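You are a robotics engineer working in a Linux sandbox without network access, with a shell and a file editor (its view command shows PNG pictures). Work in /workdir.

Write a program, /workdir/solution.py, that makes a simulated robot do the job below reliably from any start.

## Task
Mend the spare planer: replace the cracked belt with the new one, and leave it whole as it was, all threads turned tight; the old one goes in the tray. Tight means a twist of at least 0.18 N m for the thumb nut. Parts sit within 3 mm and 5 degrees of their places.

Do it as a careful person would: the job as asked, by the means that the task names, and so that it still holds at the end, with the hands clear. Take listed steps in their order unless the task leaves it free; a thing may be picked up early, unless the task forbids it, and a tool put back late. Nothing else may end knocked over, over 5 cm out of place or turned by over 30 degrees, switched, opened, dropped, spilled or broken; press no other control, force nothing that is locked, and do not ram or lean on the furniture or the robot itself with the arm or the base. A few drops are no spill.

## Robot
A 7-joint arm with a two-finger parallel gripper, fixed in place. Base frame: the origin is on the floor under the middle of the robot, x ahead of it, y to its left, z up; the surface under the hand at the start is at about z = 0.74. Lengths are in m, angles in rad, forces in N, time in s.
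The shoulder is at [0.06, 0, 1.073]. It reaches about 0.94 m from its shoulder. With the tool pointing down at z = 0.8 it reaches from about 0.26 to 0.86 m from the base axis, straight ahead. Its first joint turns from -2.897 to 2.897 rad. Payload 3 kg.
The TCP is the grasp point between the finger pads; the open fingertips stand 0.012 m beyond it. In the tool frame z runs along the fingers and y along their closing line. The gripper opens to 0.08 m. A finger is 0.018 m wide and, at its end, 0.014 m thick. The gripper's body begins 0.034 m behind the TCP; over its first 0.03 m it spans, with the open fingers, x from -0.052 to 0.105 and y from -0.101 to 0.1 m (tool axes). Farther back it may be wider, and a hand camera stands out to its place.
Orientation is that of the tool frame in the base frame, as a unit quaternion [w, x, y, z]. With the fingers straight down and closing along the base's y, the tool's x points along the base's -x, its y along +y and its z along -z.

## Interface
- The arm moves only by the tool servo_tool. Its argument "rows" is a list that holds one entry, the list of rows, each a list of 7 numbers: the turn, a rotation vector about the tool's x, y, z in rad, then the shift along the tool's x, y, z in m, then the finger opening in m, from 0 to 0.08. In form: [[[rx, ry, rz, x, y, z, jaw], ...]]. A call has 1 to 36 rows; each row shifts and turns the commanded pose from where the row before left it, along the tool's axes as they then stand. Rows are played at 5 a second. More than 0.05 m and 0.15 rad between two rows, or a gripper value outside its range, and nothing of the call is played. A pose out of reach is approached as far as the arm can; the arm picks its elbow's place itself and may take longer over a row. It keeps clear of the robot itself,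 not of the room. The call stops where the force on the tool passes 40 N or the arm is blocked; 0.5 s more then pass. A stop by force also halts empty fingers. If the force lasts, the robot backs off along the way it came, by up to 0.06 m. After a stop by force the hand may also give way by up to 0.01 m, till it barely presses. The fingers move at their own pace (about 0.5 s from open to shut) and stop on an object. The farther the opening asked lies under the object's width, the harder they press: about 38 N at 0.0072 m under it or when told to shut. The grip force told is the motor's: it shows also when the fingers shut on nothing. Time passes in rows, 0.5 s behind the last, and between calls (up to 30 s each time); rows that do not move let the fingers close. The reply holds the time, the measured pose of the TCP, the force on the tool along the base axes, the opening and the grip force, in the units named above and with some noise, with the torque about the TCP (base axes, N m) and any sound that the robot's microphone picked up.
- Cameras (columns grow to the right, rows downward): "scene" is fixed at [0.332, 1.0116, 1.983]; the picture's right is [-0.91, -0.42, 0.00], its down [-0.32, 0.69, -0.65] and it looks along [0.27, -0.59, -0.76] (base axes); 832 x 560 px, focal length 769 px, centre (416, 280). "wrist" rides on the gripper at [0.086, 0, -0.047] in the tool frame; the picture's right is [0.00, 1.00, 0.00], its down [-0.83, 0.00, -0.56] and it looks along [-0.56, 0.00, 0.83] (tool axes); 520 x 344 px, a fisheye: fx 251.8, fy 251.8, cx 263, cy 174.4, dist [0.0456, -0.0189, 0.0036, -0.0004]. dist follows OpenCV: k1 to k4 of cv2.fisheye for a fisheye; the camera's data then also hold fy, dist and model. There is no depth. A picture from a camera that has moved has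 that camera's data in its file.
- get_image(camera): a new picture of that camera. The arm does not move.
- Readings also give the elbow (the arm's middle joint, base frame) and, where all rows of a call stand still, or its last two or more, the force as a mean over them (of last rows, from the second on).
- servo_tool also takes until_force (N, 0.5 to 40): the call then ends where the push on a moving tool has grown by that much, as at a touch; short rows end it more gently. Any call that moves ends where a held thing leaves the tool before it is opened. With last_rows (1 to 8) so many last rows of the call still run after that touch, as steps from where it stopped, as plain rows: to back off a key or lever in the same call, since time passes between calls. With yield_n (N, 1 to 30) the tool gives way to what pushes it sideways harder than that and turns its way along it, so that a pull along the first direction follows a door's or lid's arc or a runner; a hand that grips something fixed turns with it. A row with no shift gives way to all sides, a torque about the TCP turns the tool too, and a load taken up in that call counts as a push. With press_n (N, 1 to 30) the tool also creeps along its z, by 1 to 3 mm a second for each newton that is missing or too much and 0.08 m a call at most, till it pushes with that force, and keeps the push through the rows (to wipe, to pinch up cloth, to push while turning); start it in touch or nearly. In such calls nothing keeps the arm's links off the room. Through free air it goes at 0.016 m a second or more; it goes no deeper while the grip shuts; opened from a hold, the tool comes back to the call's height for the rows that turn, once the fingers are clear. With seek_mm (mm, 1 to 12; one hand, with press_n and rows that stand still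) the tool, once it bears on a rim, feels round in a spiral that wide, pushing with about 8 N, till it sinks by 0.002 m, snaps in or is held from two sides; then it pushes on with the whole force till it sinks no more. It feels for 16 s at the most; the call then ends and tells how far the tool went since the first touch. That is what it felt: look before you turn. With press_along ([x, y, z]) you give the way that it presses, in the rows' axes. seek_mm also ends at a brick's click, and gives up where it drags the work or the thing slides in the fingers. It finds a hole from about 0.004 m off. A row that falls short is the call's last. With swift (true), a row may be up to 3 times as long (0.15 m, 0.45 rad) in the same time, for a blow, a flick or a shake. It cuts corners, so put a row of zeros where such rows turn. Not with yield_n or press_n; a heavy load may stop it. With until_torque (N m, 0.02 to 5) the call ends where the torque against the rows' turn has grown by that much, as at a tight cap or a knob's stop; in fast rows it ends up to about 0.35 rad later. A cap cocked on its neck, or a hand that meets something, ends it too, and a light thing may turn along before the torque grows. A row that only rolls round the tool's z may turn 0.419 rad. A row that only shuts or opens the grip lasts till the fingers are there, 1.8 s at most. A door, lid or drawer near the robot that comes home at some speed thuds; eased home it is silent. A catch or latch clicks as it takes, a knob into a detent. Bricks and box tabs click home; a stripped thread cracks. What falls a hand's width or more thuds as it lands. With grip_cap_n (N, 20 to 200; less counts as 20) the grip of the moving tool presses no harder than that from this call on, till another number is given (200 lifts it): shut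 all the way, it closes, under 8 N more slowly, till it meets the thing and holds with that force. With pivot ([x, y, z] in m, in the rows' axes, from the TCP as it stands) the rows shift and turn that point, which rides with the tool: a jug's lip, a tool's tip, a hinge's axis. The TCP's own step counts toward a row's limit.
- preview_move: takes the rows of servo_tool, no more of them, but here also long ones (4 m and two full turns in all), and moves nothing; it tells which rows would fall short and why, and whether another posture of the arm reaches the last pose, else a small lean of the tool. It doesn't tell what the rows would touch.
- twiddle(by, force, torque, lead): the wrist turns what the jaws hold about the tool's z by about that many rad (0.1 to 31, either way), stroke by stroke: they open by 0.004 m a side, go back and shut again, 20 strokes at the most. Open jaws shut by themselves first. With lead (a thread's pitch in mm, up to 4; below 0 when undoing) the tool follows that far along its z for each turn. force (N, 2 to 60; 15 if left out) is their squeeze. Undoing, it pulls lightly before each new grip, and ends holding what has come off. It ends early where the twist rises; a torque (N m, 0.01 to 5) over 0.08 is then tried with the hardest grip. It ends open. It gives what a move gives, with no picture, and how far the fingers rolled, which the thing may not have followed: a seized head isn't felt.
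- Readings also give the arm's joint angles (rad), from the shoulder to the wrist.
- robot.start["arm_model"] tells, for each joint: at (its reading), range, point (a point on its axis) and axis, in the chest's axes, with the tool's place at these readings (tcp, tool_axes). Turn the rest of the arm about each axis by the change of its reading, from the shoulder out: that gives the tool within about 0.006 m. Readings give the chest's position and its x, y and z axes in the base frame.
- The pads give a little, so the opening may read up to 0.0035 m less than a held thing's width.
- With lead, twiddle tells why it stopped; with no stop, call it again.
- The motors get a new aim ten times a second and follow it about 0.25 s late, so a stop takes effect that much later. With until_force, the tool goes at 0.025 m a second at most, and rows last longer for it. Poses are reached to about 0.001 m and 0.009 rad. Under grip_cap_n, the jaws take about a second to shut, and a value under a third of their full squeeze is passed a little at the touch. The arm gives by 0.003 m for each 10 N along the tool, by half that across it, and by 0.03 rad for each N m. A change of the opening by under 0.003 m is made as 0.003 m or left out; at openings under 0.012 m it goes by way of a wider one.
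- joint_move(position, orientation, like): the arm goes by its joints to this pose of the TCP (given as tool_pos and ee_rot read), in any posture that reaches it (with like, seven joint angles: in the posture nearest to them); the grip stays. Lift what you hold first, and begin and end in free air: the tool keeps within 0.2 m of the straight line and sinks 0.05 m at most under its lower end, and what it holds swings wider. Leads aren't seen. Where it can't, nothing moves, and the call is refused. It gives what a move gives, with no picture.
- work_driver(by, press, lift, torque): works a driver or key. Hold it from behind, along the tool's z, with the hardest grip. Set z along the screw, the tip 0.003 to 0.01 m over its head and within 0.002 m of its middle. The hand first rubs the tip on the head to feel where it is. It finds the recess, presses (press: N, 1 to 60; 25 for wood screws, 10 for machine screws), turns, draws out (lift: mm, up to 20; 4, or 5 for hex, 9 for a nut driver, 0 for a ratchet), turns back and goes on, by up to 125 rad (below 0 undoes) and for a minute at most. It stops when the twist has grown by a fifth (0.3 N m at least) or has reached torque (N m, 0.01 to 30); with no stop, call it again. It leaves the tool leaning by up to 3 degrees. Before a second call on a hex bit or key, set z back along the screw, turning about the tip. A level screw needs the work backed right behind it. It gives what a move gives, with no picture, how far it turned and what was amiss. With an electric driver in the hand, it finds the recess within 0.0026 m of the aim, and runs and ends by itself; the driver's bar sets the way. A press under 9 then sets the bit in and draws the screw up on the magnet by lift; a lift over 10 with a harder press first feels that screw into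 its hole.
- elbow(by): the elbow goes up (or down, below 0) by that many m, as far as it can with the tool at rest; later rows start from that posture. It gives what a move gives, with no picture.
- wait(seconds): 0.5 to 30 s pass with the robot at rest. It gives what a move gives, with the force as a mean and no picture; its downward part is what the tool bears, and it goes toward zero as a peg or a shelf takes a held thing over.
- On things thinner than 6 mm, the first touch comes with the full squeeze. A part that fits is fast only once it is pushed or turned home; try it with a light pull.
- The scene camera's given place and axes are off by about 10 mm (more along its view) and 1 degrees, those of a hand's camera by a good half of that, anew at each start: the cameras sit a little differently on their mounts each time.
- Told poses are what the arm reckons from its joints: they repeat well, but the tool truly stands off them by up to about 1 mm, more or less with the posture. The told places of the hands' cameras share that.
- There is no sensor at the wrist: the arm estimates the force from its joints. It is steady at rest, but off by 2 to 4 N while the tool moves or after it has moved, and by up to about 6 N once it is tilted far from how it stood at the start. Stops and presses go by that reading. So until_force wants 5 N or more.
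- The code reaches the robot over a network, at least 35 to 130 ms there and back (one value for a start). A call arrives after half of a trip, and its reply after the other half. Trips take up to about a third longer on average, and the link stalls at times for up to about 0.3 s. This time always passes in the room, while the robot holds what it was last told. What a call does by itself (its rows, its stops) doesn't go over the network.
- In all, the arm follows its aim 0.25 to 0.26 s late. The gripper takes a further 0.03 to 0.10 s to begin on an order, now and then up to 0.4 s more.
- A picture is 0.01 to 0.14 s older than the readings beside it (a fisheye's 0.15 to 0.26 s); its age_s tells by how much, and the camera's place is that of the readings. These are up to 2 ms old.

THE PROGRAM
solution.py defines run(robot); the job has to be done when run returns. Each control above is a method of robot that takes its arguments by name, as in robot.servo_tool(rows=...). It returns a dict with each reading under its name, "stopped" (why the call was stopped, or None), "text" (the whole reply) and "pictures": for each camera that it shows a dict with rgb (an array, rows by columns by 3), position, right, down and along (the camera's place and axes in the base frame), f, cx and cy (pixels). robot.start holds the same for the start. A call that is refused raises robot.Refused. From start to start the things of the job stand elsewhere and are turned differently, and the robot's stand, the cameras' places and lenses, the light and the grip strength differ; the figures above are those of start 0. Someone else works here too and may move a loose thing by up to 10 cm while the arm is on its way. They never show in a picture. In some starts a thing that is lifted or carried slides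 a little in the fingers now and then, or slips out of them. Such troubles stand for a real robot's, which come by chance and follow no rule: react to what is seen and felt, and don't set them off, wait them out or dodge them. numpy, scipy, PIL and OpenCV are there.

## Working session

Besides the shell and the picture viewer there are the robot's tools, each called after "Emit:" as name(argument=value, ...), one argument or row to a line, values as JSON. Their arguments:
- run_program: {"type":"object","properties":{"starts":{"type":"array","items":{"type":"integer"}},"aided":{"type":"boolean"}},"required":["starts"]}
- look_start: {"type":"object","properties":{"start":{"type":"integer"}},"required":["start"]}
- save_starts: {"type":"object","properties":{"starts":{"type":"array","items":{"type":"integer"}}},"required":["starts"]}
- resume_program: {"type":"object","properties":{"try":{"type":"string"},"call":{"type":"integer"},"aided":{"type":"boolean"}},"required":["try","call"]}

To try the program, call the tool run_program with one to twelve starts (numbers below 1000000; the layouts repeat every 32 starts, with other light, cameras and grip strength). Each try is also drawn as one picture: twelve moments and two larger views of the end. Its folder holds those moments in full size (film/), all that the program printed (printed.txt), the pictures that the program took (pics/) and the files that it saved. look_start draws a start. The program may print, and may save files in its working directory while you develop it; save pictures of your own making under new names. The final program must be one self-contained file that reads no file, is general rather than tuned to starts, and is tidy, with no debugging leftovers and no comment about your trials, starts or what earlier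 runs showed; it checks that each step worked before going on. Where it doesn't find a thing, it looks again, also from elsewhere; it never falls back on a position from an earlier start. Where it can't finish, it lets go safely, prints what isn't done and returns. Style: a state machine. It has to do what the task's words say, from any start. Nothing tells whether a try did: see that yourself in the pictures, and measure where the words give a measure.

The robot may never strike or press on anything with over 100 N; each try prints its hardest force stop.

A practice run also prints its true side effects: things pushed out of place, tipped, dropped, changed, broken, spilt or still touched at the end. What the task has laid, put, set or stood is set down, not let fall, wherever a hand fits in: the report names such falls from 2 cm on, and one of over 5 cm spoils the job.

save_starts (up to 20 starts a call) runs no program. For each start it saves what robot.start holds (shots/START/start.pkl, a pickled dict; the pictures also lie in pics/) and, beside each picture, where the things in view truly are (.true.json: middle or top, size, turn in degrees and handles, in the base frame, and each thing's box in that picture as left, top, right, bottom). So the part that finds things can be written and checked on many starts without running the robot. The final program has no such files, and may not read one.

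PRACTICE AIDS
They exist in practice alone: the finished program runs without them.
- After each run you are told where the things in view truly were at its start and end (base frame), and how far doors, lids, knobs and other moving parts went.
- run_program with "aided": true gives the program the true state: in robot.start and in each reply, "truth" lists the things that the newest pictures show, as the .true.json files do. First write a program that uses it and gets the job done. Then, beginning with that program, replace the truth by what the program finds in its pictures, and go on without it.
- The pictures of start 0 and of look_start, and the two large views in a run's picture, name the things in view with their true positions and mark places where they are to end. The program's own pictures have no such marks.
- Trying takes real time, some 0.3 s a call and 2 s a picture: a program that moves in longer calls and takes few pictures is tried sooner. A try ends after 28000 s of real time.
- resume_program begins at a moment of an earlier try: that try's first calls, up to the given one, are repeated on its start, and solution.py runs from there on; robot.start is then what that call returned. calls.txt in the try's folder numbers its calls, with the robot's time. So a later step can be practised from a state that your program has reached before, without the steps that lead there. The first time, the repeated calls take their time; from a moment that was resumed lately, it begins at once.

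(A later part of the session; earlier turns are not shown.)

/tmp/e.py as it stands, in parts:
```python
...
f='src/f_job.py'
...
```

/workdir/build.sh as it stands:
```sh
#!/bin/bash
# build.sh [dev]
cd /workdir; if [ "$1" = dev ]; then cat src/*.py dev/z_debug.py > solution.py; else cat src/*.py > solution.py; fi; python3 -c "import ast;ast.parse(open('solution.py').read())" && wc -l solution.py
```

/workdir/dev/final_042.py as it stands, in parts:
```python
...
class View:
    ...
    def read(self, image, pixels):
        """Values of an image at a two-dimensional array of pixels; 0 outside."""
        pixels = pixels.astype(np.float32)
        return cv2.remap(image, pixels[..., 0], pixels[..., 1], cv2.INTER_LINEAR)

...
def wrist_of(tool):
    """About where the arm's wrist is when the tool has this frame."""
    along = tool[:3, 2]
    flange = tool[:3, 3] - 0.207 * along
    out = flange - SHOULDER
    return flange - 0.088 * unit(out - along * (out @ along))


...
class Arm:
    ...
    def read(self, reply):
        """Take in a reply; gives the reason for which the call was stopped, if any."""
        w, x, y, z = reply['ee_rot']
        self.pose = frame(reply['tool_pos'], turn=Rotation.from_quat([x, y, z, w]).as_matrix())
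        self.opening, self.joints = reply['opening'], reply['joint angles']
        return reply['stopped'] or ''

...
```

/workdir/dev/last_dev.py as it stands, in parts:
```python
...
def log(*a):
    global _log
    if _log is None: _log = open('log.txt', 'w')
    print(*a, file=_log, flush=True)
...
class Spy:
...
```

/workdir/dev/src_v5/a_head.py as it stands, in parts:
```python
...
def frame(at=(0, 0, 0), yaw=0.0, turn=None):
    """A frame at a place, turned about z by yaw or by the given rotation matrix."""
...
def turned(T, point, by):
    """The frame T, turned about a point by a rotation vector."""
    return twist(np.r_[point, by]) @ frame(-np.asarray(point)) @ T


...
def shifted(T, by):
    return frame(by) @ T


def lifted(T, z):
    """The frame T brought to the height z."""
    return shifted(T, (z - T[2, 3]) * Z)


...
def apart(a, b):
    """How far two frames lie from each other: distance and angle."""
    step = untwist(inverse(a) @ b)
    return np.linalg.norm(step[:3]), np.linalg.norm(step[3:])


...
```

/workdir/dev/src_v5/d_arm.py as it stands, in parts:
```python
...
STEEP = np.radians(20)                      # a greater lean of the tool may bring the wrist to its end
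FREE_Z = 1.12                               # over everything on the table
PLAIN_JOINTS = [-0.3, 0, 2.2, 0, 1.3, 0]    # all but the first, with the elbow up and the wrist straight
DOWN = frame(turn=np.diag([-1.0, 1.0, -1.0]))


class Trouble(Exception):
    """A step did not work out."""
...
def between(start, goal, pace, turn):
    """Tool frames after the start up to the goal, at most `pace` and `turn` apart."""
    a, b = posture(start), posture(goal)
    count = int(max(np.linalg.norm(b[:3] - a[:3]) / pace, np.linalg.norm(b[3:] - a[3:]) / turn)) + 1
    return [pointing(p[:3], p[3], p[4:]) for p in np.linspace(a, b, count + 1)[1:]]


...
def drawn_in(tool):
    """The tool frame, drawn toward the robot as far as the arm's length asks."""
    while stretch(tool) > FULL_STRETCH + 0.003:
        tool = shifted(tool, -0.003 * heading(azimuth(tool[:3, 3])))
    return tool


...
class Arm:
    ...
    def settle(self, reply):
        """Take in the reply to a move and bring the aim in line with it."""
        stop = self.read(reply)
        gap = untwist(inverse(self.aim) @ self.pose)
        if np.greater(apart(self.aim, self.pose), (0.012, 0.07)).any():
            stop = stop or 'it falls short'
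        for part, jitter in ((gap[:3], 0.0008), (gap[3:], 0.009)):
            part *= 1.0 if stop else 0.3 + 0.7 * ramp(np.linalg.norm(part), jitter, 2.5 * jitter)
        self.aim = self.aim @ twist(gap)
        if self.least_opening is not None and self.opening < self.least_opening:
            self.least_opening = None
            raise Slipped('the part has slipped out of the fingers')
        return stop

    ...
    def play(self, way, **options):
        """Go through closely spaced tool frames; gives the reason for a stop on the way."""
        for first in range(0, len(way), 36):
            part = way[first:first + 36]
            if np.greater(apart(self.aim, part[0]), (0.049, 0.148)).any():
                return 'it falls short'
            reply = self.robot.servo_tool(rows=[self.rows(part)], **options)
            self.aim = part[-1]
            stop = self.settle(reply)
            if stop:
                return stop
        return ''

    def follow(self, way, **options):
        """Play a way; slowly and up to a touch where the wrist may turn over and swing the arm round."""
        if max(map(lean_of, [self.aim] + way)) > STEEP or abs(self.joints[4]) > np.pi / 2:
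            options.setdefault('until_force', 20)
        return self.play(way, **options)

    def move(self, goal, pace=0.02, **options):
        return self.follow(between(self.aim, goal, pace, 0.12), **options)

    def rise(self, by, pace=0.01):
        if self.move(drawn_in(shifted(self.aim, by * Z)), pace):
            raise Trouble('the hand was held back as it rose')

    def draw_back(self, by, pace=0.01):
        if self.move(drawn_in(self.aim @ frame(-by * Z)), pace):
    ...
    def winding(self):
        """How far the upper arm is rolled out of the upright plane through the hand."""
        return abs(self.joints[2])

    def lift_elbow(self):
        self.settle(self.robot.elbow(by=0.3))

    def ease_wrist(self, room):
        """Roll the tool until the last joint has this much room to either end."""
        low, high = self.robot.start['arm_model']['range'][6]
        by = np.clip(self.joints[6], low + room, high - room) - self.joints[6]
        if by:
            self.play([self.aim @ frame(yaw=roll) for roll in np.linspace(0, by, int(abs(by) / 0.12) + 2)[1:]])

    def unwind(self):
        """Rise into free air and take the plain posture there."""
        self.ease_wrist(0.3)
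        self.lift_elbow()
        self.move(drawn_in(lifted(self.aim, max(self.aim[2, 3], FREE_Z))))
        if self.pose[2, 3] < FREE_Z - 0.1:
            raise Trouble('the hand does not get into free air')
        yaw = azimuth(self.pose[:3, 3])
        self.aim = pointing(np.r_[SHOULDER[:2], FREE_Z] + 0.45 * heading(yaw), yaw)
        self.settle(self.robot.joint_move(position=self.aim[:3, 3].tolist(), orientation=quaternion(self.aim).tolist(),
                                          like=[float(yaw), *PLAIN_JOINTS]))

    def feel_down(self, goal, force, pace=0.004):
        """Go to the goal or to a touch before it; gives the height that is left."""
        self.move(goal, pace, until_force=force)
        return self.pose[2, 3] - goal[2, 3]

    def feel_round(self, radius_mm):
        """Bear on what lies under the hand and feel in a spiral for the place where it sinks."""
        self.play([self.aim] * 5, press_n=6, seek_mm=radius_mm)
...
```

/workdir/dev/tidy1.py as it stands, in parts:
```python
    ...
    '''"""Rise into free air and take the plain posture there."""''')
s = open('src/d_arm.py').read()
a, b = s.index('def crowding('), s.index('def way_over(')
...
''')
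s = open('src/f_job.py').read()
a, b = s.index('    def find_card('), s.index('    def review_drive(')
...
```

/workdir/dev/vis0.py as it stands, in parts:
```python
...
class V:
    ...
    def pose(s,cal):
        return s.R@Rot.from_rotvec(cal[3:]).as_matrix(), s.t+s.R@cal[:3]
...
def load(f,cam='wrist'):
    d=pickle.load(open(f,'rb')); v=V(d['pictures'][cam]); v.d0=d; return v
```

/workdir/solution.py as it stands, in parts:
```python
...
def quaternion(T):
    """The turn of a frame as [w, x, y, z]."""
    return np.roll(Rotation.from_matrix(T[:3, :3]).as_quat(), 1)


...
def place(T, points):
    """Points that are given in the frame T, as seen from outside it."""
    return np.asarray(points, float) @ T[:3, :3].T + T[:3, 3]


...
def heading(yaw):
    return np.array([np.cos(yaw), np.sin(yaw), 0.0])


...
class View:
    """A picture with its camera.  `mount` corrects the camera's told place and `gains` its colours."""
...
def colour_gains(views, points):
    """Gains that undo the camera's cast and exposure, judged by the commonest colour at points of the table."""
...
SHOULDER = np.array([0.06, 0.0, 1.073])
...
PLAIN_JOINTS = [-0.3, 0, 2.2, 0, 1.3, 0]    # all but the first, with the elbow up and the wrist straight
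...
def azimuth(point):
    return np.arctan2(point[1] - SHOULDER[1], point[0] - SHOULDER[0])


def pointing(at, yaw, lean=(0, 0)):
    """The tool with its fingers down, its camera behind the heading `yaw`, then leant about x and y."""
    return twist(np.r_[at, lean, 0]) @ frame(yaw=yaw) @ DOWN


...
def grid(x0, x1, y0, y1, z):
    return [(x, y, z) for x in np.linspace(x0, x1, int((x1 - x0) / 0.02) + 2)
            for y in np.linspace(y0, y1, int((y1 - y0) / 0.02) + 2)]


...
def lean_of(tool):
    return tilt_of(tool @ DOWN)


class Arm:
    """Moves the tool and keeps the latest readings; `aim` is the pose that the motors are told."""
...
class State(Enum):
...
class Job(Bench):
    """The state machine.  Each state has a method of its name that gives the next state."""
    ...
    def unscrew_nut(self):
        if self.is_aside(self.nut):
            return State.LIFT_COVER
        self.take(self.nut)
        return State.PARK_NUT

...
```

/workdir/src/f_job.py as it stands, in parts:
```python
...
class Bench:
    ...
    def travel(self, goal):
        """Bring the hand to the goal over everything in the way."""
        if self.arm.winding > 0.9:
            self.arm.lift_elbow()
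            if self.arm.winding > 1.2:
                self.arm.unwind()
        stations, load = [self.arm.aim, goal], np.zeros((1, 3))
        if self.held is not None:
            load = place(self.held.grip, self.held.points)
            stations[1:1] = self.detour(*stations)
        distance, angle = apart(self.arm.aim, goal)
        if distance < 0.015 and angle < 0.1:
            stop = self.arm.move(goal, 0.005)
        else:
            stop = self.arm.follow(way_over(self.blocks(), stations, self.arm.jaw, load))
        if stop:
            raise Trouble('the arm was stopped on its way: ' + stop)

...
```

```bash
cd /workdir && cat src/e_parts.py; cat dev/z_drop.py
```

```text
# ------------------------------------------------------------------------------ the parts

PITCHES = np.radians([0, -9, 9, -17, 17, -25, 25, -32, 32, 41, 49])     # over 0 the camera rises
ASKEW = np.radians(4)   # a part that lies more askew in the hand is not fitted so


class Grasp(NamedTuple):
    """A line across a part: the fingers come `opening` apart, go `bite` beyond it and shut to within `width`."""
    cost: float
    at: tuple
    across: np.ndarray
    opening: float
    width: tuple
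    bite: float


class Hold(NamedTuple):
    """A way to come at a part as it lies: the tool's frame on the part, and the way `down` to it.

    `grip` is the part's frame in the tool's once the fingers have shut to within `width`.
    A hold without them is a hook: the fingers do not shut but slide the part along the table.
    """
    cost: float
    tool: np.ndarray
    opening: float
    down: np.ndarray = -Z
    width: tuple = None
    grip: np.ndarray = None


def resting(pose, points, level):
    """The pose, raised or lowered until the lowest of the points lies at the level."""
    return shifted(pose, (level - points[:, 2].min()) * Z)


def pitched(at, yaw, pitch):
    return pointing(at, yaw) @ twist([0, 0, 0, 0, pitch, 0])


class Part:
    """A loose part and where it is known to be.  Each kind of part tells, in its own frame:

    how it looks: `shape`, `material`, points of its `figure` and of its `surround`, and the turns
    about its `middle` after which it looks nearly the same (`look_alikes`);
    how it is held: `grasps`, by what `setbacks` steeply pitched fingers may stay short of one, the most
    that they may `squeeze`, and how it may `slide` in them;
    how it is fitted: its `seat` over the plate, the `fall` over which it is felt down to it, how high over
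    it it may stay (`play`), and the least and greatest x and z of the TCP for that (`good_holds`).
    """

    middle = np.array([-0.003, 0, 0.006])
    look_alikes = np.pi * np.eye(6)[3:]
    setbacks, squeeze = (), 200
    slide = (0.01, 0, 0.01, 0, 0.15, 0.05)
    held_mask = 'clear'

    def __init__(self, name, fitted):
        self.name = name
        self.fitted = fitted    # it sits on the drive
        self.pose = None        # where it was last seen to lie
        self.lost = False       # it may have left that place
        self.hold = None        # how it was taken
        self.grip = None        # its frame in the tool's, while it is held
        self.misses = []        # tool frames at which the hand has failed to take it
        self.slides = 0         # how often it has been slid along the table

    @property
    def centre(self):
        return place(self.pose, self.middle)

    @property
    def lowest(self):
        return place(self.pose, self.points)[:, 2].min()

    @property
    def footprint(self):
        """A level frame under the part."""
        return frame([*self.pose[:2, 3], self.lowest], yaw_of(self.pose))

    def block(self):
        points = place(inverse(self.footprint) @ self.pose, self.points)
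        low, high = points.min(0), points.max(0)
        return Block(self.footprint, low[0], high[0], low[1], high[1], self.lowest + high[2], rough=True)

    def put_at(self, pose, level):
        """Take the part to lie in the pose, or flat on the level if it nearly does."""
        up = np.copysign(1, pose[2, 2])
        flat = frame(place(pose, self.middle), yaw_of(pose)) @ frame(turn=np.diag([1, up, up])) @ frame(-self.middle)
        flat = resting(flat, place(flat, self.points), level)
        self.pose = flat if np.abs(place(flat - pose, self.points)[:, 2]).max() < 0.003 else pose
        self.lost = False

    def holds(self):
        """The ways to take the part as it lies."""
        holds = [hold for grasp, side in product(self.grasps, (1, -1)) for hold in self.holds_on(grasp, side)]
        return holds + (self.hooks() if self.lowest < TABLE_Z + 0.001 and abs(self.pose[2, 2]) > 0.999 else [])

    def holds_on(self, grasp, side):
        """Holds on one grasp; those from which the part is soonest set upright cost least.

        The hand pitches about the grasp's line.  Where that line is steep, the hand
        follows it with some slack, and the shutting fingers turn the part by the rest.
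        """
        points, centre = place(self.pose, self.points), place(self.pose, grasp.at)
        across = side * self.pose[:3, :3] @ grasp.across
        roll, down = np.arcsin(np.clip(across[2], -1, 1)), unit(across * across[2] - Z)
        axes = np.c_[np.cross(across, down), across, down]
        square = np.arctan2(*(-self.pose[:3, 2] @ axes)[::2])
        stances = [(pitch, 0.0) for pitch in [*PITCHES] + [square] * int(0.02 < abs(square) < 0.7)]
        stances += product(PITCHES[-2:], self.setbacks)
        slacks = [slack for slack in (0, 0.2, 0.45) if 0 <= abs(roll) - slack < 0.65]
        depth = max(points[:, 2].max() - centre[2] - 0.013, 0)
        for (pitch, setback), slack in product(stances, slacks):
            turn = np.copysign(slack, roll) * axes[:, 0]
            way = turned(frame(centre, turn=axes), centre, turn)
            tips = 0.012 * np.cos(pitch) + 0.009 * abs(np.sin(pitch))
            tool = way @ twist([-setback, 0, grasp.bite + 0.4 * setback - tips, 0, pitch, 0])
            too_low = points[:, 2].min() + 0.002 - finger_points(tool, grasp.opening)[:, 2].min()
            tool = shifted(tool, -np.clip(too_low, 0, 0.004) * way[:3, 2])
            x, _, z = place(inverse(tool), points).T
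            if ((z > -0.031) | (np.abs(x - 0.028) > 0.086)).all():
                grip = inverse(turned(tool, centre, -turn)) @ self.pose
                askew = lean_of(inverse(grip))
                cost = (grasp.cost + 1.5 * (askew > ASKEW) + 3 * askew + 8 * max(askew - 0.56, 0)
                        + lean_of(tool) + 4 * slack + 40 * depth + 250 * setback)
                yield Hold(cost, inverse(self.pose) @ tool, grasp.opening, way[:3, 2], grasp.width, grip)

    def hooks(self):
        """Ways to hook the part as it lies flat on the table."""
        return []

    def bearings(self):
        """Places, in the base frame, at which fingertips can bear on the part."""
        points = place(self.pose, self.points)
        crest = points[points[:, 2] > points[:, 2].max() - 0.004]
        return crest[::len(crest) // 6 + 1] - 0.0025 * Z

    def drags(self):
        """Ways to set the shut fingers on or in a part that lies low, so as to slide it."""
        if self.lowest > TABLE_Z + 0.02:
            return
        for point, yaw, pitch in product(self.bearings(), np.radians(range(0, 360, 15)), PITCHES):
            tool = pitched(point, yaw, pitch)
            tips = finger_points(tool, 0.0)
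            tool = inverse(self.pose) @ shifted(tool, point - tips[tips[:, 2] < tips[:, 2].min() + 0.001].mean(0))
            x, y, z = place(inverse(tool), self.figure).T
            if not ((np.abs(x) < 0.012) & (np.abs(y) < 0.017) & (z < 0.009)).any():
                yield Hold(1 + 2 * abs(pitch), tool, 0.0)

    def is_on(self, seat):
        """Whether the part lies in its seat."""
        step = untwist(inverse(seat) @ self.pose)
        return np.hypot(*step[:2]) < 0.0028 and -0.0025 < step[2] < self.play and np.linalg.norm(step[3:]) < 0.05

    def is_held_well(self):
        """Whether the part lies so in the hand that it can be put on the drive."""
        tool = inverse(self.grip)
        low, high = self.good_holds
        return bool((low < tool[:3:2, 3]).all() and (tool[:3:2, 3] < high).all() and lean_of(tool) < ASKEW)


class Belt(Part):
    """A belt is pinched by its wall, which leaves it round."""

    points = at_heights(oval(0.0206, 0.008), 0, 0.012)
    figure = at_heights(oval(0.019, 0.012), 0.003, 0.009)
    surround = np.vstack([at_heights(oval(radius, 0.016), 0.006) for radius in (0.028, 0.01)])
    look_alikes = Part.look_alikes[2:]
    seat, fall, play = BELT_SEAT, 0.02, 0.0021
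    PINCH_AT = 0.018        # here the inner finger fits between the stud's boss and the small pulley
    THICKNESS, WIDTH = (0.0007, 0.009), (0.007, 0.016)
    good_holds = (PINCH_AT - 0.0035, 0.011), (PINCH_AT + 0.0035, 0.019)

    def __init__(self, name, fitted, shape, material):
        super().__init__(name, fitted)
        self.shape, self.material = shape, material
        taper = np.arcsin(0.003 / HALF_SPAN)
        self.grasps = []
        for side, x in product((-1, 1), (self.PINCH_AT, 0.03, 0.0, -0.018, -0.034)):
            wall, across = (x, side * (0.0161 - x * np.tan(taper)), 0.006), heading(np.pi / 2 - side * taper)
            self.grasps += [Grasp(1.5 * (x != self.PINCH_AT), wall, across, 0.014, self.THICKNESS, 0.0035),
                            Grasp(2.0 + 20 * abs(x), wall, Z, 0.035, self.WIDTH, 0.008)]
        self.grasps.append(Grasp(2.5, (-HALF_SPAN - 0.018, 0, 0.006), X, 0.018, self.THICKNESS, 0.0035))

    def put_at(self, pose, level):
        """Both faces of a belt are alike: the upper one counts as its top."""
        super().put_at(pose if pose[2, 2] > 0 else pose @ twist([0, 0, 0.012, np.pi, 0, 0]), level)

    def holds_on(self, grasp, side):
        """A finger gets into the belt only through its open face."""
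        return [hold for hold in super().holds_on(grasp, side)
                if grasp.across[2] or hold.down @ self.pose[:3, 2] < -0.6]

    def bearings(self):
        if self.pose[2, 2] < 0.99:
            return super().bearings()
        return place(self.pose, [(x, 0, 0.004) for x in (-0.036, -0.015, 0.005, 0.025)])

    def hooks(self):
        """One finger of the wide open hand inside the belt, and the other outside."""
        def inside(points):
            along = np.clip(points[:, 0], -HALF_SPAN, HALF_SPAN)
            return 0.0146 - 0.003 * along / HALF_SPAN - np.hypot(points[:, 0] - along, points[:, 1])

        finger = np.array([(x, y, z) for x in (-0.009, 0.009) for y in (0.04, 0.054) for z in (0.004, 0.012)])
        hooks = []
        for x, yaw, side, pitch in product((-0.038, -0.02, 0.0, 0.02), np.radians(range(0, 360, 15)), (-1, 1), PITCHES):
            near, far = finger * [1, side, 1], finger * [1, -side, 1]
            tool = pitched(x * X, yaw, pitch) @ frame(-near.mean(0))
            play = inside(place(tool, near)).min()
            if play > 0.002 and inside(place(tool, far)).max() < -0.008:
                cost = 0.6 + 1.5 * self.slides + 2 * abs(pitch) + 0.001 / play
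                hooks.append(Hold(cost, resting(tool, finger_points(tool, 0.08), 0.004), 0.08))
        return hooks


class Cover(Part):
    shape, material = COVER, 'black'
    middle = np.array([-0.003, 0, 0.0125])
    points = at_heights(oval(0.0265, 0.01), 0, 0.025)
    figure = at_heights(oval(0.022, 0.016), 0.003, 0.021)
    surround = at_heights(oval(0.033, 0.012), 0.012)
    squeeze = 22
    seat, fall, play = 0.0, 0.028, 0.0012
    good_holds = (-0.012, 0.017), (0.012, 0.031)
    grasps = ([Grasp(cost, (x, 0, 0.0125), Y, 0.068, (0.037, 0.056), 0.0055)
               for cost, x in ((0, -0.003), (0.6, 0.02), (0.6, -0.025), (0.7, 0.038), (0.7, -0.04))]
              + [Grasp(2.0, (x, y, 0.0125), Z, 0.045, (0.019, 0.029), 0.005)
                 for x in (-0.03, 0.0, 0.03) for y in (-0.018, 0.018)])

    def bearings(self):
        """The fingers bear on the cover's top, or stand in it where it lies upside down."""
        if abs(self.pose[2, 2]) < 0.99:
            return super().bearings()
        return place(self.pose, [(x, 0, 0.0225 if self.pose[2, 2] > 0 else 0.017) for x in (-0.038, 0.0, 0.033)])


class Nut(Part):
    shape, material = NUT, 'brass'
    middle = np.array([0, 0, 0.0095])
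    points = np.vstack([at_heights(circle(0.0127, 0.006), 0.004, 0.015), circle(0.006, 0.006)[0]])
    figure = at_heights(circle(0.0095, 0.008), 0.006, 0.013)
    surround = at_heights(circle(0.018, 0.01), 0.0095)
    look_alikes = [np.r_[0, 0, 0, tilt * heading(yaw)] for tilt, count in ((0.6, 6), (1.57, 8), (2.5, 6), (np.pi, 1))
                   for yaw in np.arange(count) * 2 * np.pi / count]
    setbacks = (0.004, 0.007, 0.01, 0.013)      # so it is had from the foot of the cradle's wall
    slide, held_mask = (0, 0, 0.01, 0, 0.15, 0), 'lens'
    seat, fall, play = NUT_SEAT, 0.018, THREAD + 0.0025
    good_holds = (-0.012, 0.013), (0.012, 0.02)

    @property
    def grasps(self):
        """Across the rim or the faces; a nut that stands on its rim can also be taken aslant."""
        slants = np.radians([30, 60, 120, 150] if abs(self.pose[2, 2]) < 0.3 else [])
        return ([Grasp(0, (0, 0, 0.0095), heading(yaw), 0.045, (0.02, 0.028), 0.0065)
                 for yaw in np.radians(range(0, 180, 30))]
                + [Grasp(3.0, (0, 0, 0.008), Z, 0.035, (0.008, 0.018), 0.0065)]
                + [Grasp(25.0, (0, 0, 0.009), np.cos(slant) * X + np.sin(slant) * Z, 0.045, (0.008, 0.028), 0.0065)
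                   for slant in slants])

    def put_at(self, pose, level):
        """The nut is round: its x is taken to lie level."""
        axis = pose[:3, 2]
        across = unit(np.cross(Z, axis) + 1e-6 * X)
        super().put_at(frame(pose[:3, 3], turn=np.c_[across, np.cross(axis, across), axis]), level)

    def is_on(self, seat):
        """Whether the nut is on its stud, however far it is turned."""
        x, y, z = self.pose[:3, 3] - seat[:3, 3]
        return np.hypot(x, y) < 0.003 and -0.004 < z < self.play and tilt_of(self.pose) < 0.25


# ======== dev: let parts fall at random moments of the job
import random
_follow = Arm.follow
_job = []
def _dropping(self, way, **options):
    job = _job[0]
    if job.held is not None and job.fuse is not None and self.least_opening is not None and not options:
        while job.fuse < len(way) - 1 and way[job.fuse][2, 3] < TABLE_Z + 0.13: job.fuse += 1
        if job.fuse >= len(way) - 1:
            job.fuse = max(0, job.fuse - len(way))
        else:
            k, job.fuse = job.fuse, None
            while k > 33:
                _follow(self, way[:20]); way = way[20:]; k -= 20
            rows = self.rows(way[:k + 2])
            for r in rows[k:]: r[6] = min(.08, self.opening + .008)
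            self.least_opening = None; self.jaw = rows[-1][6]
            rep = self.robot.servo_tool(rows=[rows]); self.aim = way[k + 1]; self.settle(rep)
            log('! DROP', job.held.name, 'at', (place(inverse(job.cradle), (way[k] @ job.held.grip)[:3, 3]) * 1e3).round())
            print('injected drop:', job.held.name)
            raise Slipped('dropped')
    return _follow(self, way, **options)
Arm.follow = _dropping
_init = Job.__init__
def _new(self, robot):
    _init(self, robot); self.fuse = None; self.phases = set(); _job.append(self)
    self.rng = random.Random(repr((SALT, robot.start['tool_pos'], robot.start['pictures']['scene']['rgb'][::50, ::50].tolist())))
Job.__init__ = _new
_shut = Bench.shut_on
def _shut_on(self, part, hold):
    phase = (part.name, self.new_belt.fitted)
    if phase not in self.phases:
        self.phases.add(phase)
        self.fuse = self.rng.randrange(4, 32) if self.rng.random() < CHANCE else None
    else:
        self.fuse = None
    _shut(self, part, hold)
Bench.shut_on = _shut_on
```

```bash
cd /workdir && cp -r src dev/src_v6 && ./build.sh && cat >> solution.py <<'E'

def run(robot):
    arm = Arm(robot)
    print(arm.joints, arm.pose[:3, 3], np.degrees(lean_of(arm.pose)))
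    yaw = azimuth(arm.pose[:3, 3])
    for r, z, like in ((0.45, 1.12, True), (0.45, 1.2, True), (0.55, 1.12, True), (0.37, 1.12, True), (0.37, 1.2, True), (0.3, 1.15, True), (0.45, 1.12, False)):
        aim = pointing(np.r_[SHOULDER[:2], z] + r * heading(yaw), yaw)
        try:
            kw = dict(like=[float(yaw), *PLAIN_JOINTS]) if like else {}
            rep = robot.joint_move(position=aim[:3, 3].tolist(), orientation=quaternion(aim).tolist(), **kw)
            print('OK', r, z, like, rep['text'])
            break
        except robot.Refused as e:
            print('refused', r, z, like, e)
E
```

```text
2021 solution.py
```

Emit:
resume_program(
  try="045_start22",
  call=324,
)

```text
start 22: the program ran to its end; ended at 678 s after 7 calls; force stops 0; side effects: service cover is still touched; picture: runs/046_start22/film.png
truly, at the start (base frame, m): belt middle [0.798, 0.32, 0.746], turned 120.0 degrees; belt cover middle [0.794, 0.03, 0.908], turned -76.0 degrees; thumb nut middle [0.793, 0.033, 0.928], turned -90.0 degrees; service scrap top [0.818, -0.26, 0.744], turned -88.0 degrees
truly, at the end (base frame, m): belt middle [0.793, 0.03, 0.907], turned -75.0 degrees; belt cover middle [0.449, 0.116, 1.111], turned 180.0 degrees; thumb nut middle [0.602, 0.023, 0.747], turned -25.0 degrees; cracked belt middle [0.81, -0.267, 0.75], turned 34.0 degrees; service scrap top [0.818, -0.26, 0.744], turned -88.0 degrees
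[-0.346, -0.745, 0.532, 2.538, -2.704, -0.44, -0.091] [0.4117 0.1162 1.1201] 48.92597978754678
refused 0.45 1.12 True it found no way there; nothing moved
refused 0.45 1.2 True it found no way there; nothing moved
refused 0.55 1.12 True it found no way there; nothing moved
refused 0.37 1.12 True it found no way there; nothing moved
refused 0.37 1.2 True it found no way there; nothing moved
refused 0.3 1.15 True it found no way there; nothing moved
refused 0.45 1.12 False it found no way there; nothing moved
```

```bash
cd /workdir && sed -n 1,159p src/a_head.py | grep -n "def \|^[A-Z_]* = " | head -70; cat > /tmp/fk.py <<'E'
import pickle, numpy as np, glob
exec(open('/workdir/dev/final_042.py').read())
np.set_printoptions(suppress=True, precision=3, linewidth=200)
print({tuple(pickle.load(open(f,'rb'))['chest position']) for f in glob.glob('/workdir/shots/*/start.pkl')})
s=pickle.load(open('/workdir/shots/0/start.pkl','rb')); model=s['arm_model']
def tool_at(joints):
    tool = frame(model['tcp'], turn=np.transpose(model['tool_axes']))
    for at, point, axis, angle in reversed(list(zip(model['at'], model['point'], model['axis'], joints))):
        tool = turned(tool, np.array(point), (angle - at) * np.array(axis))
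    return shifted(tool, s['chest position'])
q=[-0.346, -0.745, 0.532, 2.538, -2.704, -0.44, -0.091]
for j in np.linspace(q,[0.32,*PLAIN_JOINTS],9):
    t=tool_at(j); print(j, t[:3,3], t[:3,2], round(np.degrees(lean_of(t))), wrist_of(t))
E
python3 /tmp/fk.py
```

```text
22:TABLE_Z = 0.740
23:TRAY_FLOOR_Z = 0.744
24:PLATE_Z = 0.896                 # the plate on which the cover sits
27:HALF_SPAN = 0.0406              # from the stud to either pulley
28:BELT_SEAT = 0.005
29:PULLEY_TOP = 0.020
30:NUT_SEAT = 0.025
31:STUD_TOP = 0.037
32:THREAD = 0.006                  # how far the nut travels on its thread
33:LEAD = 0.001                    # and how far in one turn
34:DRIVE_SKEW = np.radians(104)    # of the pulleys' line against the short side of the cradle
36:TRAY_INSIDE = np.array([0.174, 0.124])
37:TRAY_HEIGHT = 0.03
38:CARD_SIZE = (0.42, 0.297)       # the instruction card that stands on the table
39:CARD_LEAN = np.radians(60)
40:TABLE_COLOUR = np.array([108.0, 94.0, 92.0])
47:def frame(at=(0, 0, 0), yaw=0.0, turn=None):
56:def twist(step):
61:def quaternion(T):
66:def turned(T, point, by):
71:def untwist(T):
76:def inverse(T):
80:def place(T, points):
85:def shifted(T, by):
89:def lifted(T, z):
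94:def yaw_of(T):
98:def tilt_of(T):
102:def apart(a, b):
108:def wrap(angle):
112:def unit(v):
116:def heading(yaw):
120:def loop(large, small, half_span, spacing):
138:def circle(radius, spacing=0.002, at=0.0):
143:def oval(large, spacing=0.003):
148:def at_heights(outline, *heights):
152:def oblong(length, width, spacing):
{(-0.0, -0.0, 1.073), (-0.0001, 0.0002, 1.0731), (-0.0001, 0.0, 1.0729), (-0.0001, 0.0001, 1.0728), (0.0001, -0.0, 1.0731), (0.0001, -0.0002, 1.0729), (-0.0001, 0.0, 1.0728), (-0.0, -0.0002, 1.0731), (-0.0, -0.0001, 1.0729), (-0.0, 0.0002, 1.073), (0.0001, -0.0, 1.073), (-0.0001, 0.0, 1.0732), (-0.0001, 0.0001, 1.0731), (-0.0002, 0.0, 1.0731), (0.0002, 0.0001, 1.0731), (-0.0001, -0.0, 1.0731), (-0.0001, 0.0001, 1.073), (-0.0002, 0.0, 1.073), (-0.0001, -0.0001, 1.0732), (0.0, 0.0001, 1.0729), (0.0, -0.0002, 1.0729), (0.0, -0.0001, 1.0731), (0.0001, -0.0001, 1.0729)}
[-0.346 -0.745  0.532  2.538 -2.704 -0.44  -0.091] [0.412 0.115 1.121] [ 0.755 -0.001 -0.656] 49 [0.202 0.081 1.196]
[-0.263 -0.689  0.466  2.496 -2.366 -0.223 -0.08 ] [0.463 0.169 1.172] [ 0.882  0.12  -0.456] 63 [0.248 0.107 1.194]
[-0.179 -0.634  0.399  2.454 -2.028 -0.005 -0.068] [0.507 0.188 1.232] [ 0.957  0.081 -0.279] 74 [0.29  0.128 1.215]
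[-0.096 -0.578  0.333  2.411 -1.69   0.212 -0.057] [0.543 0.172 1.277] [ 0.975 -0.073 -0.212] 78 [0.322 0.138 1.25 ]
[-0.013 -0.522  0.266  2.369 -1.352  0.43  -0.045] [0.567 0.136 1.291] [ 0.922 -0.255 -0.291] 73 [0.343 0.142 1.285]
[ 0.07  -0.467  0.2    2.327 -1.014  0.647 -0.034] [0.576 0.101 1.271] [ 0.786 -0.376 -0.49 ] 61 [0.359 0.143 1.314]
[ 0.153 -0.411  0.133  2.284 -0.676  0.865 -0.023] [0.565 0.086 1.227] [ 0.564 -0.377 -0.735] 43 [0.376 0.14  1.335]
[ 0.237 -0.356  0.067  2.242 -0.338  1.083 -0.011] [0.534 0.1   1.177] [ 0.271 -0.246 -0.931] 21 [0.394 0.132 1.35 ]
[ 0.32 -0.3   0.    2.2   0.    1.3   0.  ] [0.488 0.142 1.142] [-0.055 -0.018 -0.998] 3 [0.416 0.118 1.353]
```

```bash
cd /workdir && python3 - <<'E'
p='src/d_arm.py'; s=open(p).read()
s=s.replace("""DOWN = frame(turn=np.diag([-1.0, 1.0, -1.0]))
""","""DOWN = frame(turn=np.diag([-1.0, 1.0, -1.0]))
SHORT = 'it falls short'
""")
s=s.replace("""            stop = stop or 'it falls short'""","""            stop = stop or SHORT""")
s=s.replace("""                return 'it falls short'""","""                return SHORT""")
s=s.replace("""> STEEP or abs(self.joints[4]) > np.pi / 2:""","""> STEEP or self.is_turned_over:""")
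s=s.replace('''    def move(self, goal, pace=0.02, **options):
        return self.follow(between(self.aim, goal, pace, 0.12), **options)
''','''    def move(self, goal, pace=0.02, **options):
        """Go straight to the goal; with a joint at its end, the arm gets there only bit by bit."""
        while True:
            left = apart(self.pose, goal)[0]
            stop = self.follow(between(self.aim, goal, pace, 0.12), **options)
            if stop != SHORT or apart(self.pose, goal)[0] > left - 0.003:
                return stop
''')
s=s.replace('''        return abs(self.joints[2])

''','''        return abs(self.joints[2])

    @property
    def is_turned_over(self):
        """Whether the wrist is rolled over, as it comes to be when the tool leans far outward."""
        return abs(self.joints[4]) > np.pi / 2

    def tool_at(self, joints):
        """The tool's frame at these joint angles."""
        model = self.robot.start['arm_model']
        tool = frame(model['tcp'], turn=np.transpose(model['tool_axes']))
        for k in reversed(range(len(joints))):
            tool = turned(tool, np.array(model['point'][k]), (joints[k] - model['at'][k]) * np.array(model['axis'][k]))
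        return shifted(tool, self.robot.start['chest position'])

''')
old=s[s.index("    def unwind(self):"):s.index("    def feel_down(")]
new='''    def unwind(self):
        """Rise into free air, and go over to the plain posture there in short legs."""
        self.ease_wrist(0.3)
        self.lift_elbow()
        self.move(drawn_in(lifted(self.aim, max(self.aim[2, 3], FREE_Z))))
        if self.pose[2, 3] < FREE_Z - 0.1:
            raise Trouble('the hand does not get into free air')
        plain = np.r_[azimuth(self.pose[:3, 3]), PLAIN_JOINTS]
        legs = int(np.abs(plain - self.joints).max() / 1.2) + 1
        for joints in np.linspace(self.joints, plain, legs + 1)[1:]:
            tool = self.tool_at(joints)
            tool = lifted(tool, max(tool[2, 3], FREE_Z))
            reply = self.robot.joint_move(position=tool[:3, 3].tolist(), orientation=quaternion(tool).tolist(),
                                          like=joints.tolist())
            self.aim = tool
            if self.settle(reply):
                raise Trouble('the arm was stopped as it changed its posture')

'''
s=s.replace(old,new)
open(p,'w').write(s)
p='src/f_job.py'; s=open(p).read()
s=s.replace('''            self.arm.lift_elbow()
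            if self.arm.winding > 1.2:
                self.arm.unwind()
''','''            self.arm.lift_elbow()
        if self.arm.winding > 1.2 or (self.arm.is_turned_over and self.held is None and lean_of(goal) < STEEP):
            self.arm.unwind()
''')
open(p,'w').write(s)
E
sed -n 60,70p src/a_head.py; python3 -c "
import pickle
s=pickle.load(open('runs/045_start22/state_0280_take_cover.pkl','rb')); print(s.keys())
"; grep -n "calibrate_camera\|gains" runs/045_start22/log.txt | head -3; ls runs/045_start22/view_* | head -12
```

```text
def quaternion(T):
    """The turn of a frame as [w, x, y, z]."""
    return np.roll(Rotation.from_matrix(T[:3, :3]).as_quat(), 1)


def turned(T, point, by):
    """The frame T, turned about a point by a rotation vector."""
    return twist(np.r_[point, by]) @ frame(-np.asarray(point)) @ T


dict_keys(['drive', 'tray', 'card', 'mount', 'parts', 'held', 'jaw'])
23:> calibrate_camera ('[792.8 33.2 896.0 yaw 104.0 tilt 0.0]', array([ 0.3, -1.3, -3.2, -0.1,  0.6, -0.4]))
runs/045_start22/view_0003.pkl
runs/045_start22/view_0006.pkl
runs/045_start22/view_0009.pkl
runs/045_start22/view_0012.pkl
runs/045_start22/view_0015.pkl
runs/045_start22/view_0018.pkl
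runs/045_start22/view_0021.pkl
runs/045_start22/view_0024.pkl
runs/045_start22/view_0027.pkl
runs/045_start22/view_0030.pkl
runs/045_start22/view_0033.pkl
runs/045_start22/view_0036.pkl
```

```bash
cd /workdir && cat > dev/resume_any.py <<'E'

def _view(path, mount, gains):
    d, _, pose, opening, _ = pickle.load(open(path, 'rb')); d = dict(d); d['rgb'] = cv2.imdecode(d['rgb'], 1)
    return View(d, mount, gains, pose, opening)
def run(robot):
    import glob
    j = Job(Spy(robot)); s = pickle.load(open(STATE, 'rb'))
    j.drive, j.tray, j.card, j.arm.mount = s['drive'], s['tray'], s['card'], s['mount']
    for p, (pose, lost, fitted, grip) in zip(j.parts, s['parts']):
        p.pose, p.lost, p.fitted, p.grip = pose, lost, fitted, grip
    folder = STATE.rsplit('/', 1)[0]
    files = sorted(glob.glob(folder + '/view_*.pkl'))
    first = int(sorted(glob.glob(folder + '/state_*unscrew_nut.pkl'))[0].split('state_')[1][:4])
    early = [f for f in files if int(f[-8:-4]) <= first]
    j.arm.gains = colour_gains([_view(f, s['mount'], np.ones(3)) for f in early[1:9]], place(j.cradle, grid(-0.26, -0.14, -0.16, 0.16, 0)))
    j.table_view = _view(early[-2], s['mount'], j.arm.gains)
    j.arm.jaw = s['jaw']
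    begin = State[STATE.split('state_')[1][5:-4].upper()]
    Job.survey = lambda self: begin
    try: j.run()
    except Exception:
        log(traceback.format_exc()); raise
E
cat > res.sh <<'E'
#!/bin/bash
# res.sh STATE_PKL : dev build that goes on from a pickled state
cd /workdir; ./build.sh dev; (echo "STATE = '/workdir/$1'"; cat dev/resume_any.py) >> solution.py
E
chmod +x res.sh; ./res.sh runs/045_start22/state_0280_take_cover.pkl
```

```text
2129 solution.py
```

Emit:
resume_program(
  try="045_start22",
  call=280,
  aided=true,
)

```text
start 22: the program ran to its end; ended at 787 s after 141 calls; force stops 0; side effects: none; picture: runs/047_start22/film.png
truly, at the start (base frame, m): belt middle [0.798, 0.32, 0.746], turned 120.0 degrees; belt cover middle [0.794, 0.03, 0.908], turned -76.0 degrees; thumb nut middle [0.793, 0.033, 0.928], turned -90.0 degrees; service scrap top [0.818, -0.26, 0.744], turned -88.0 degrees
truly, at the end (base frame, m): 
Trouble in "take the belt cover": there is no way for the hand to get there
Trouble in "take the belt cover": the hand does not get into free air
Trouble in "take the belt cover": the hand does not get into free air
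Trouble in "take the belt cover": the hand does not get into free air
Trouble in "take the belt cover": the hand does not get into free air
Trouble in "take the belt cover": the hand does not get into free air
Trouble in "take the belt cover": the hand does not get into free air
Trouble in "take the belt cover": the hand does not get into free air
Not done: take the belt cover; put the belt cover back; take the thumb nut; put the thumb nut on its stud; turn the thumb nut tight
```

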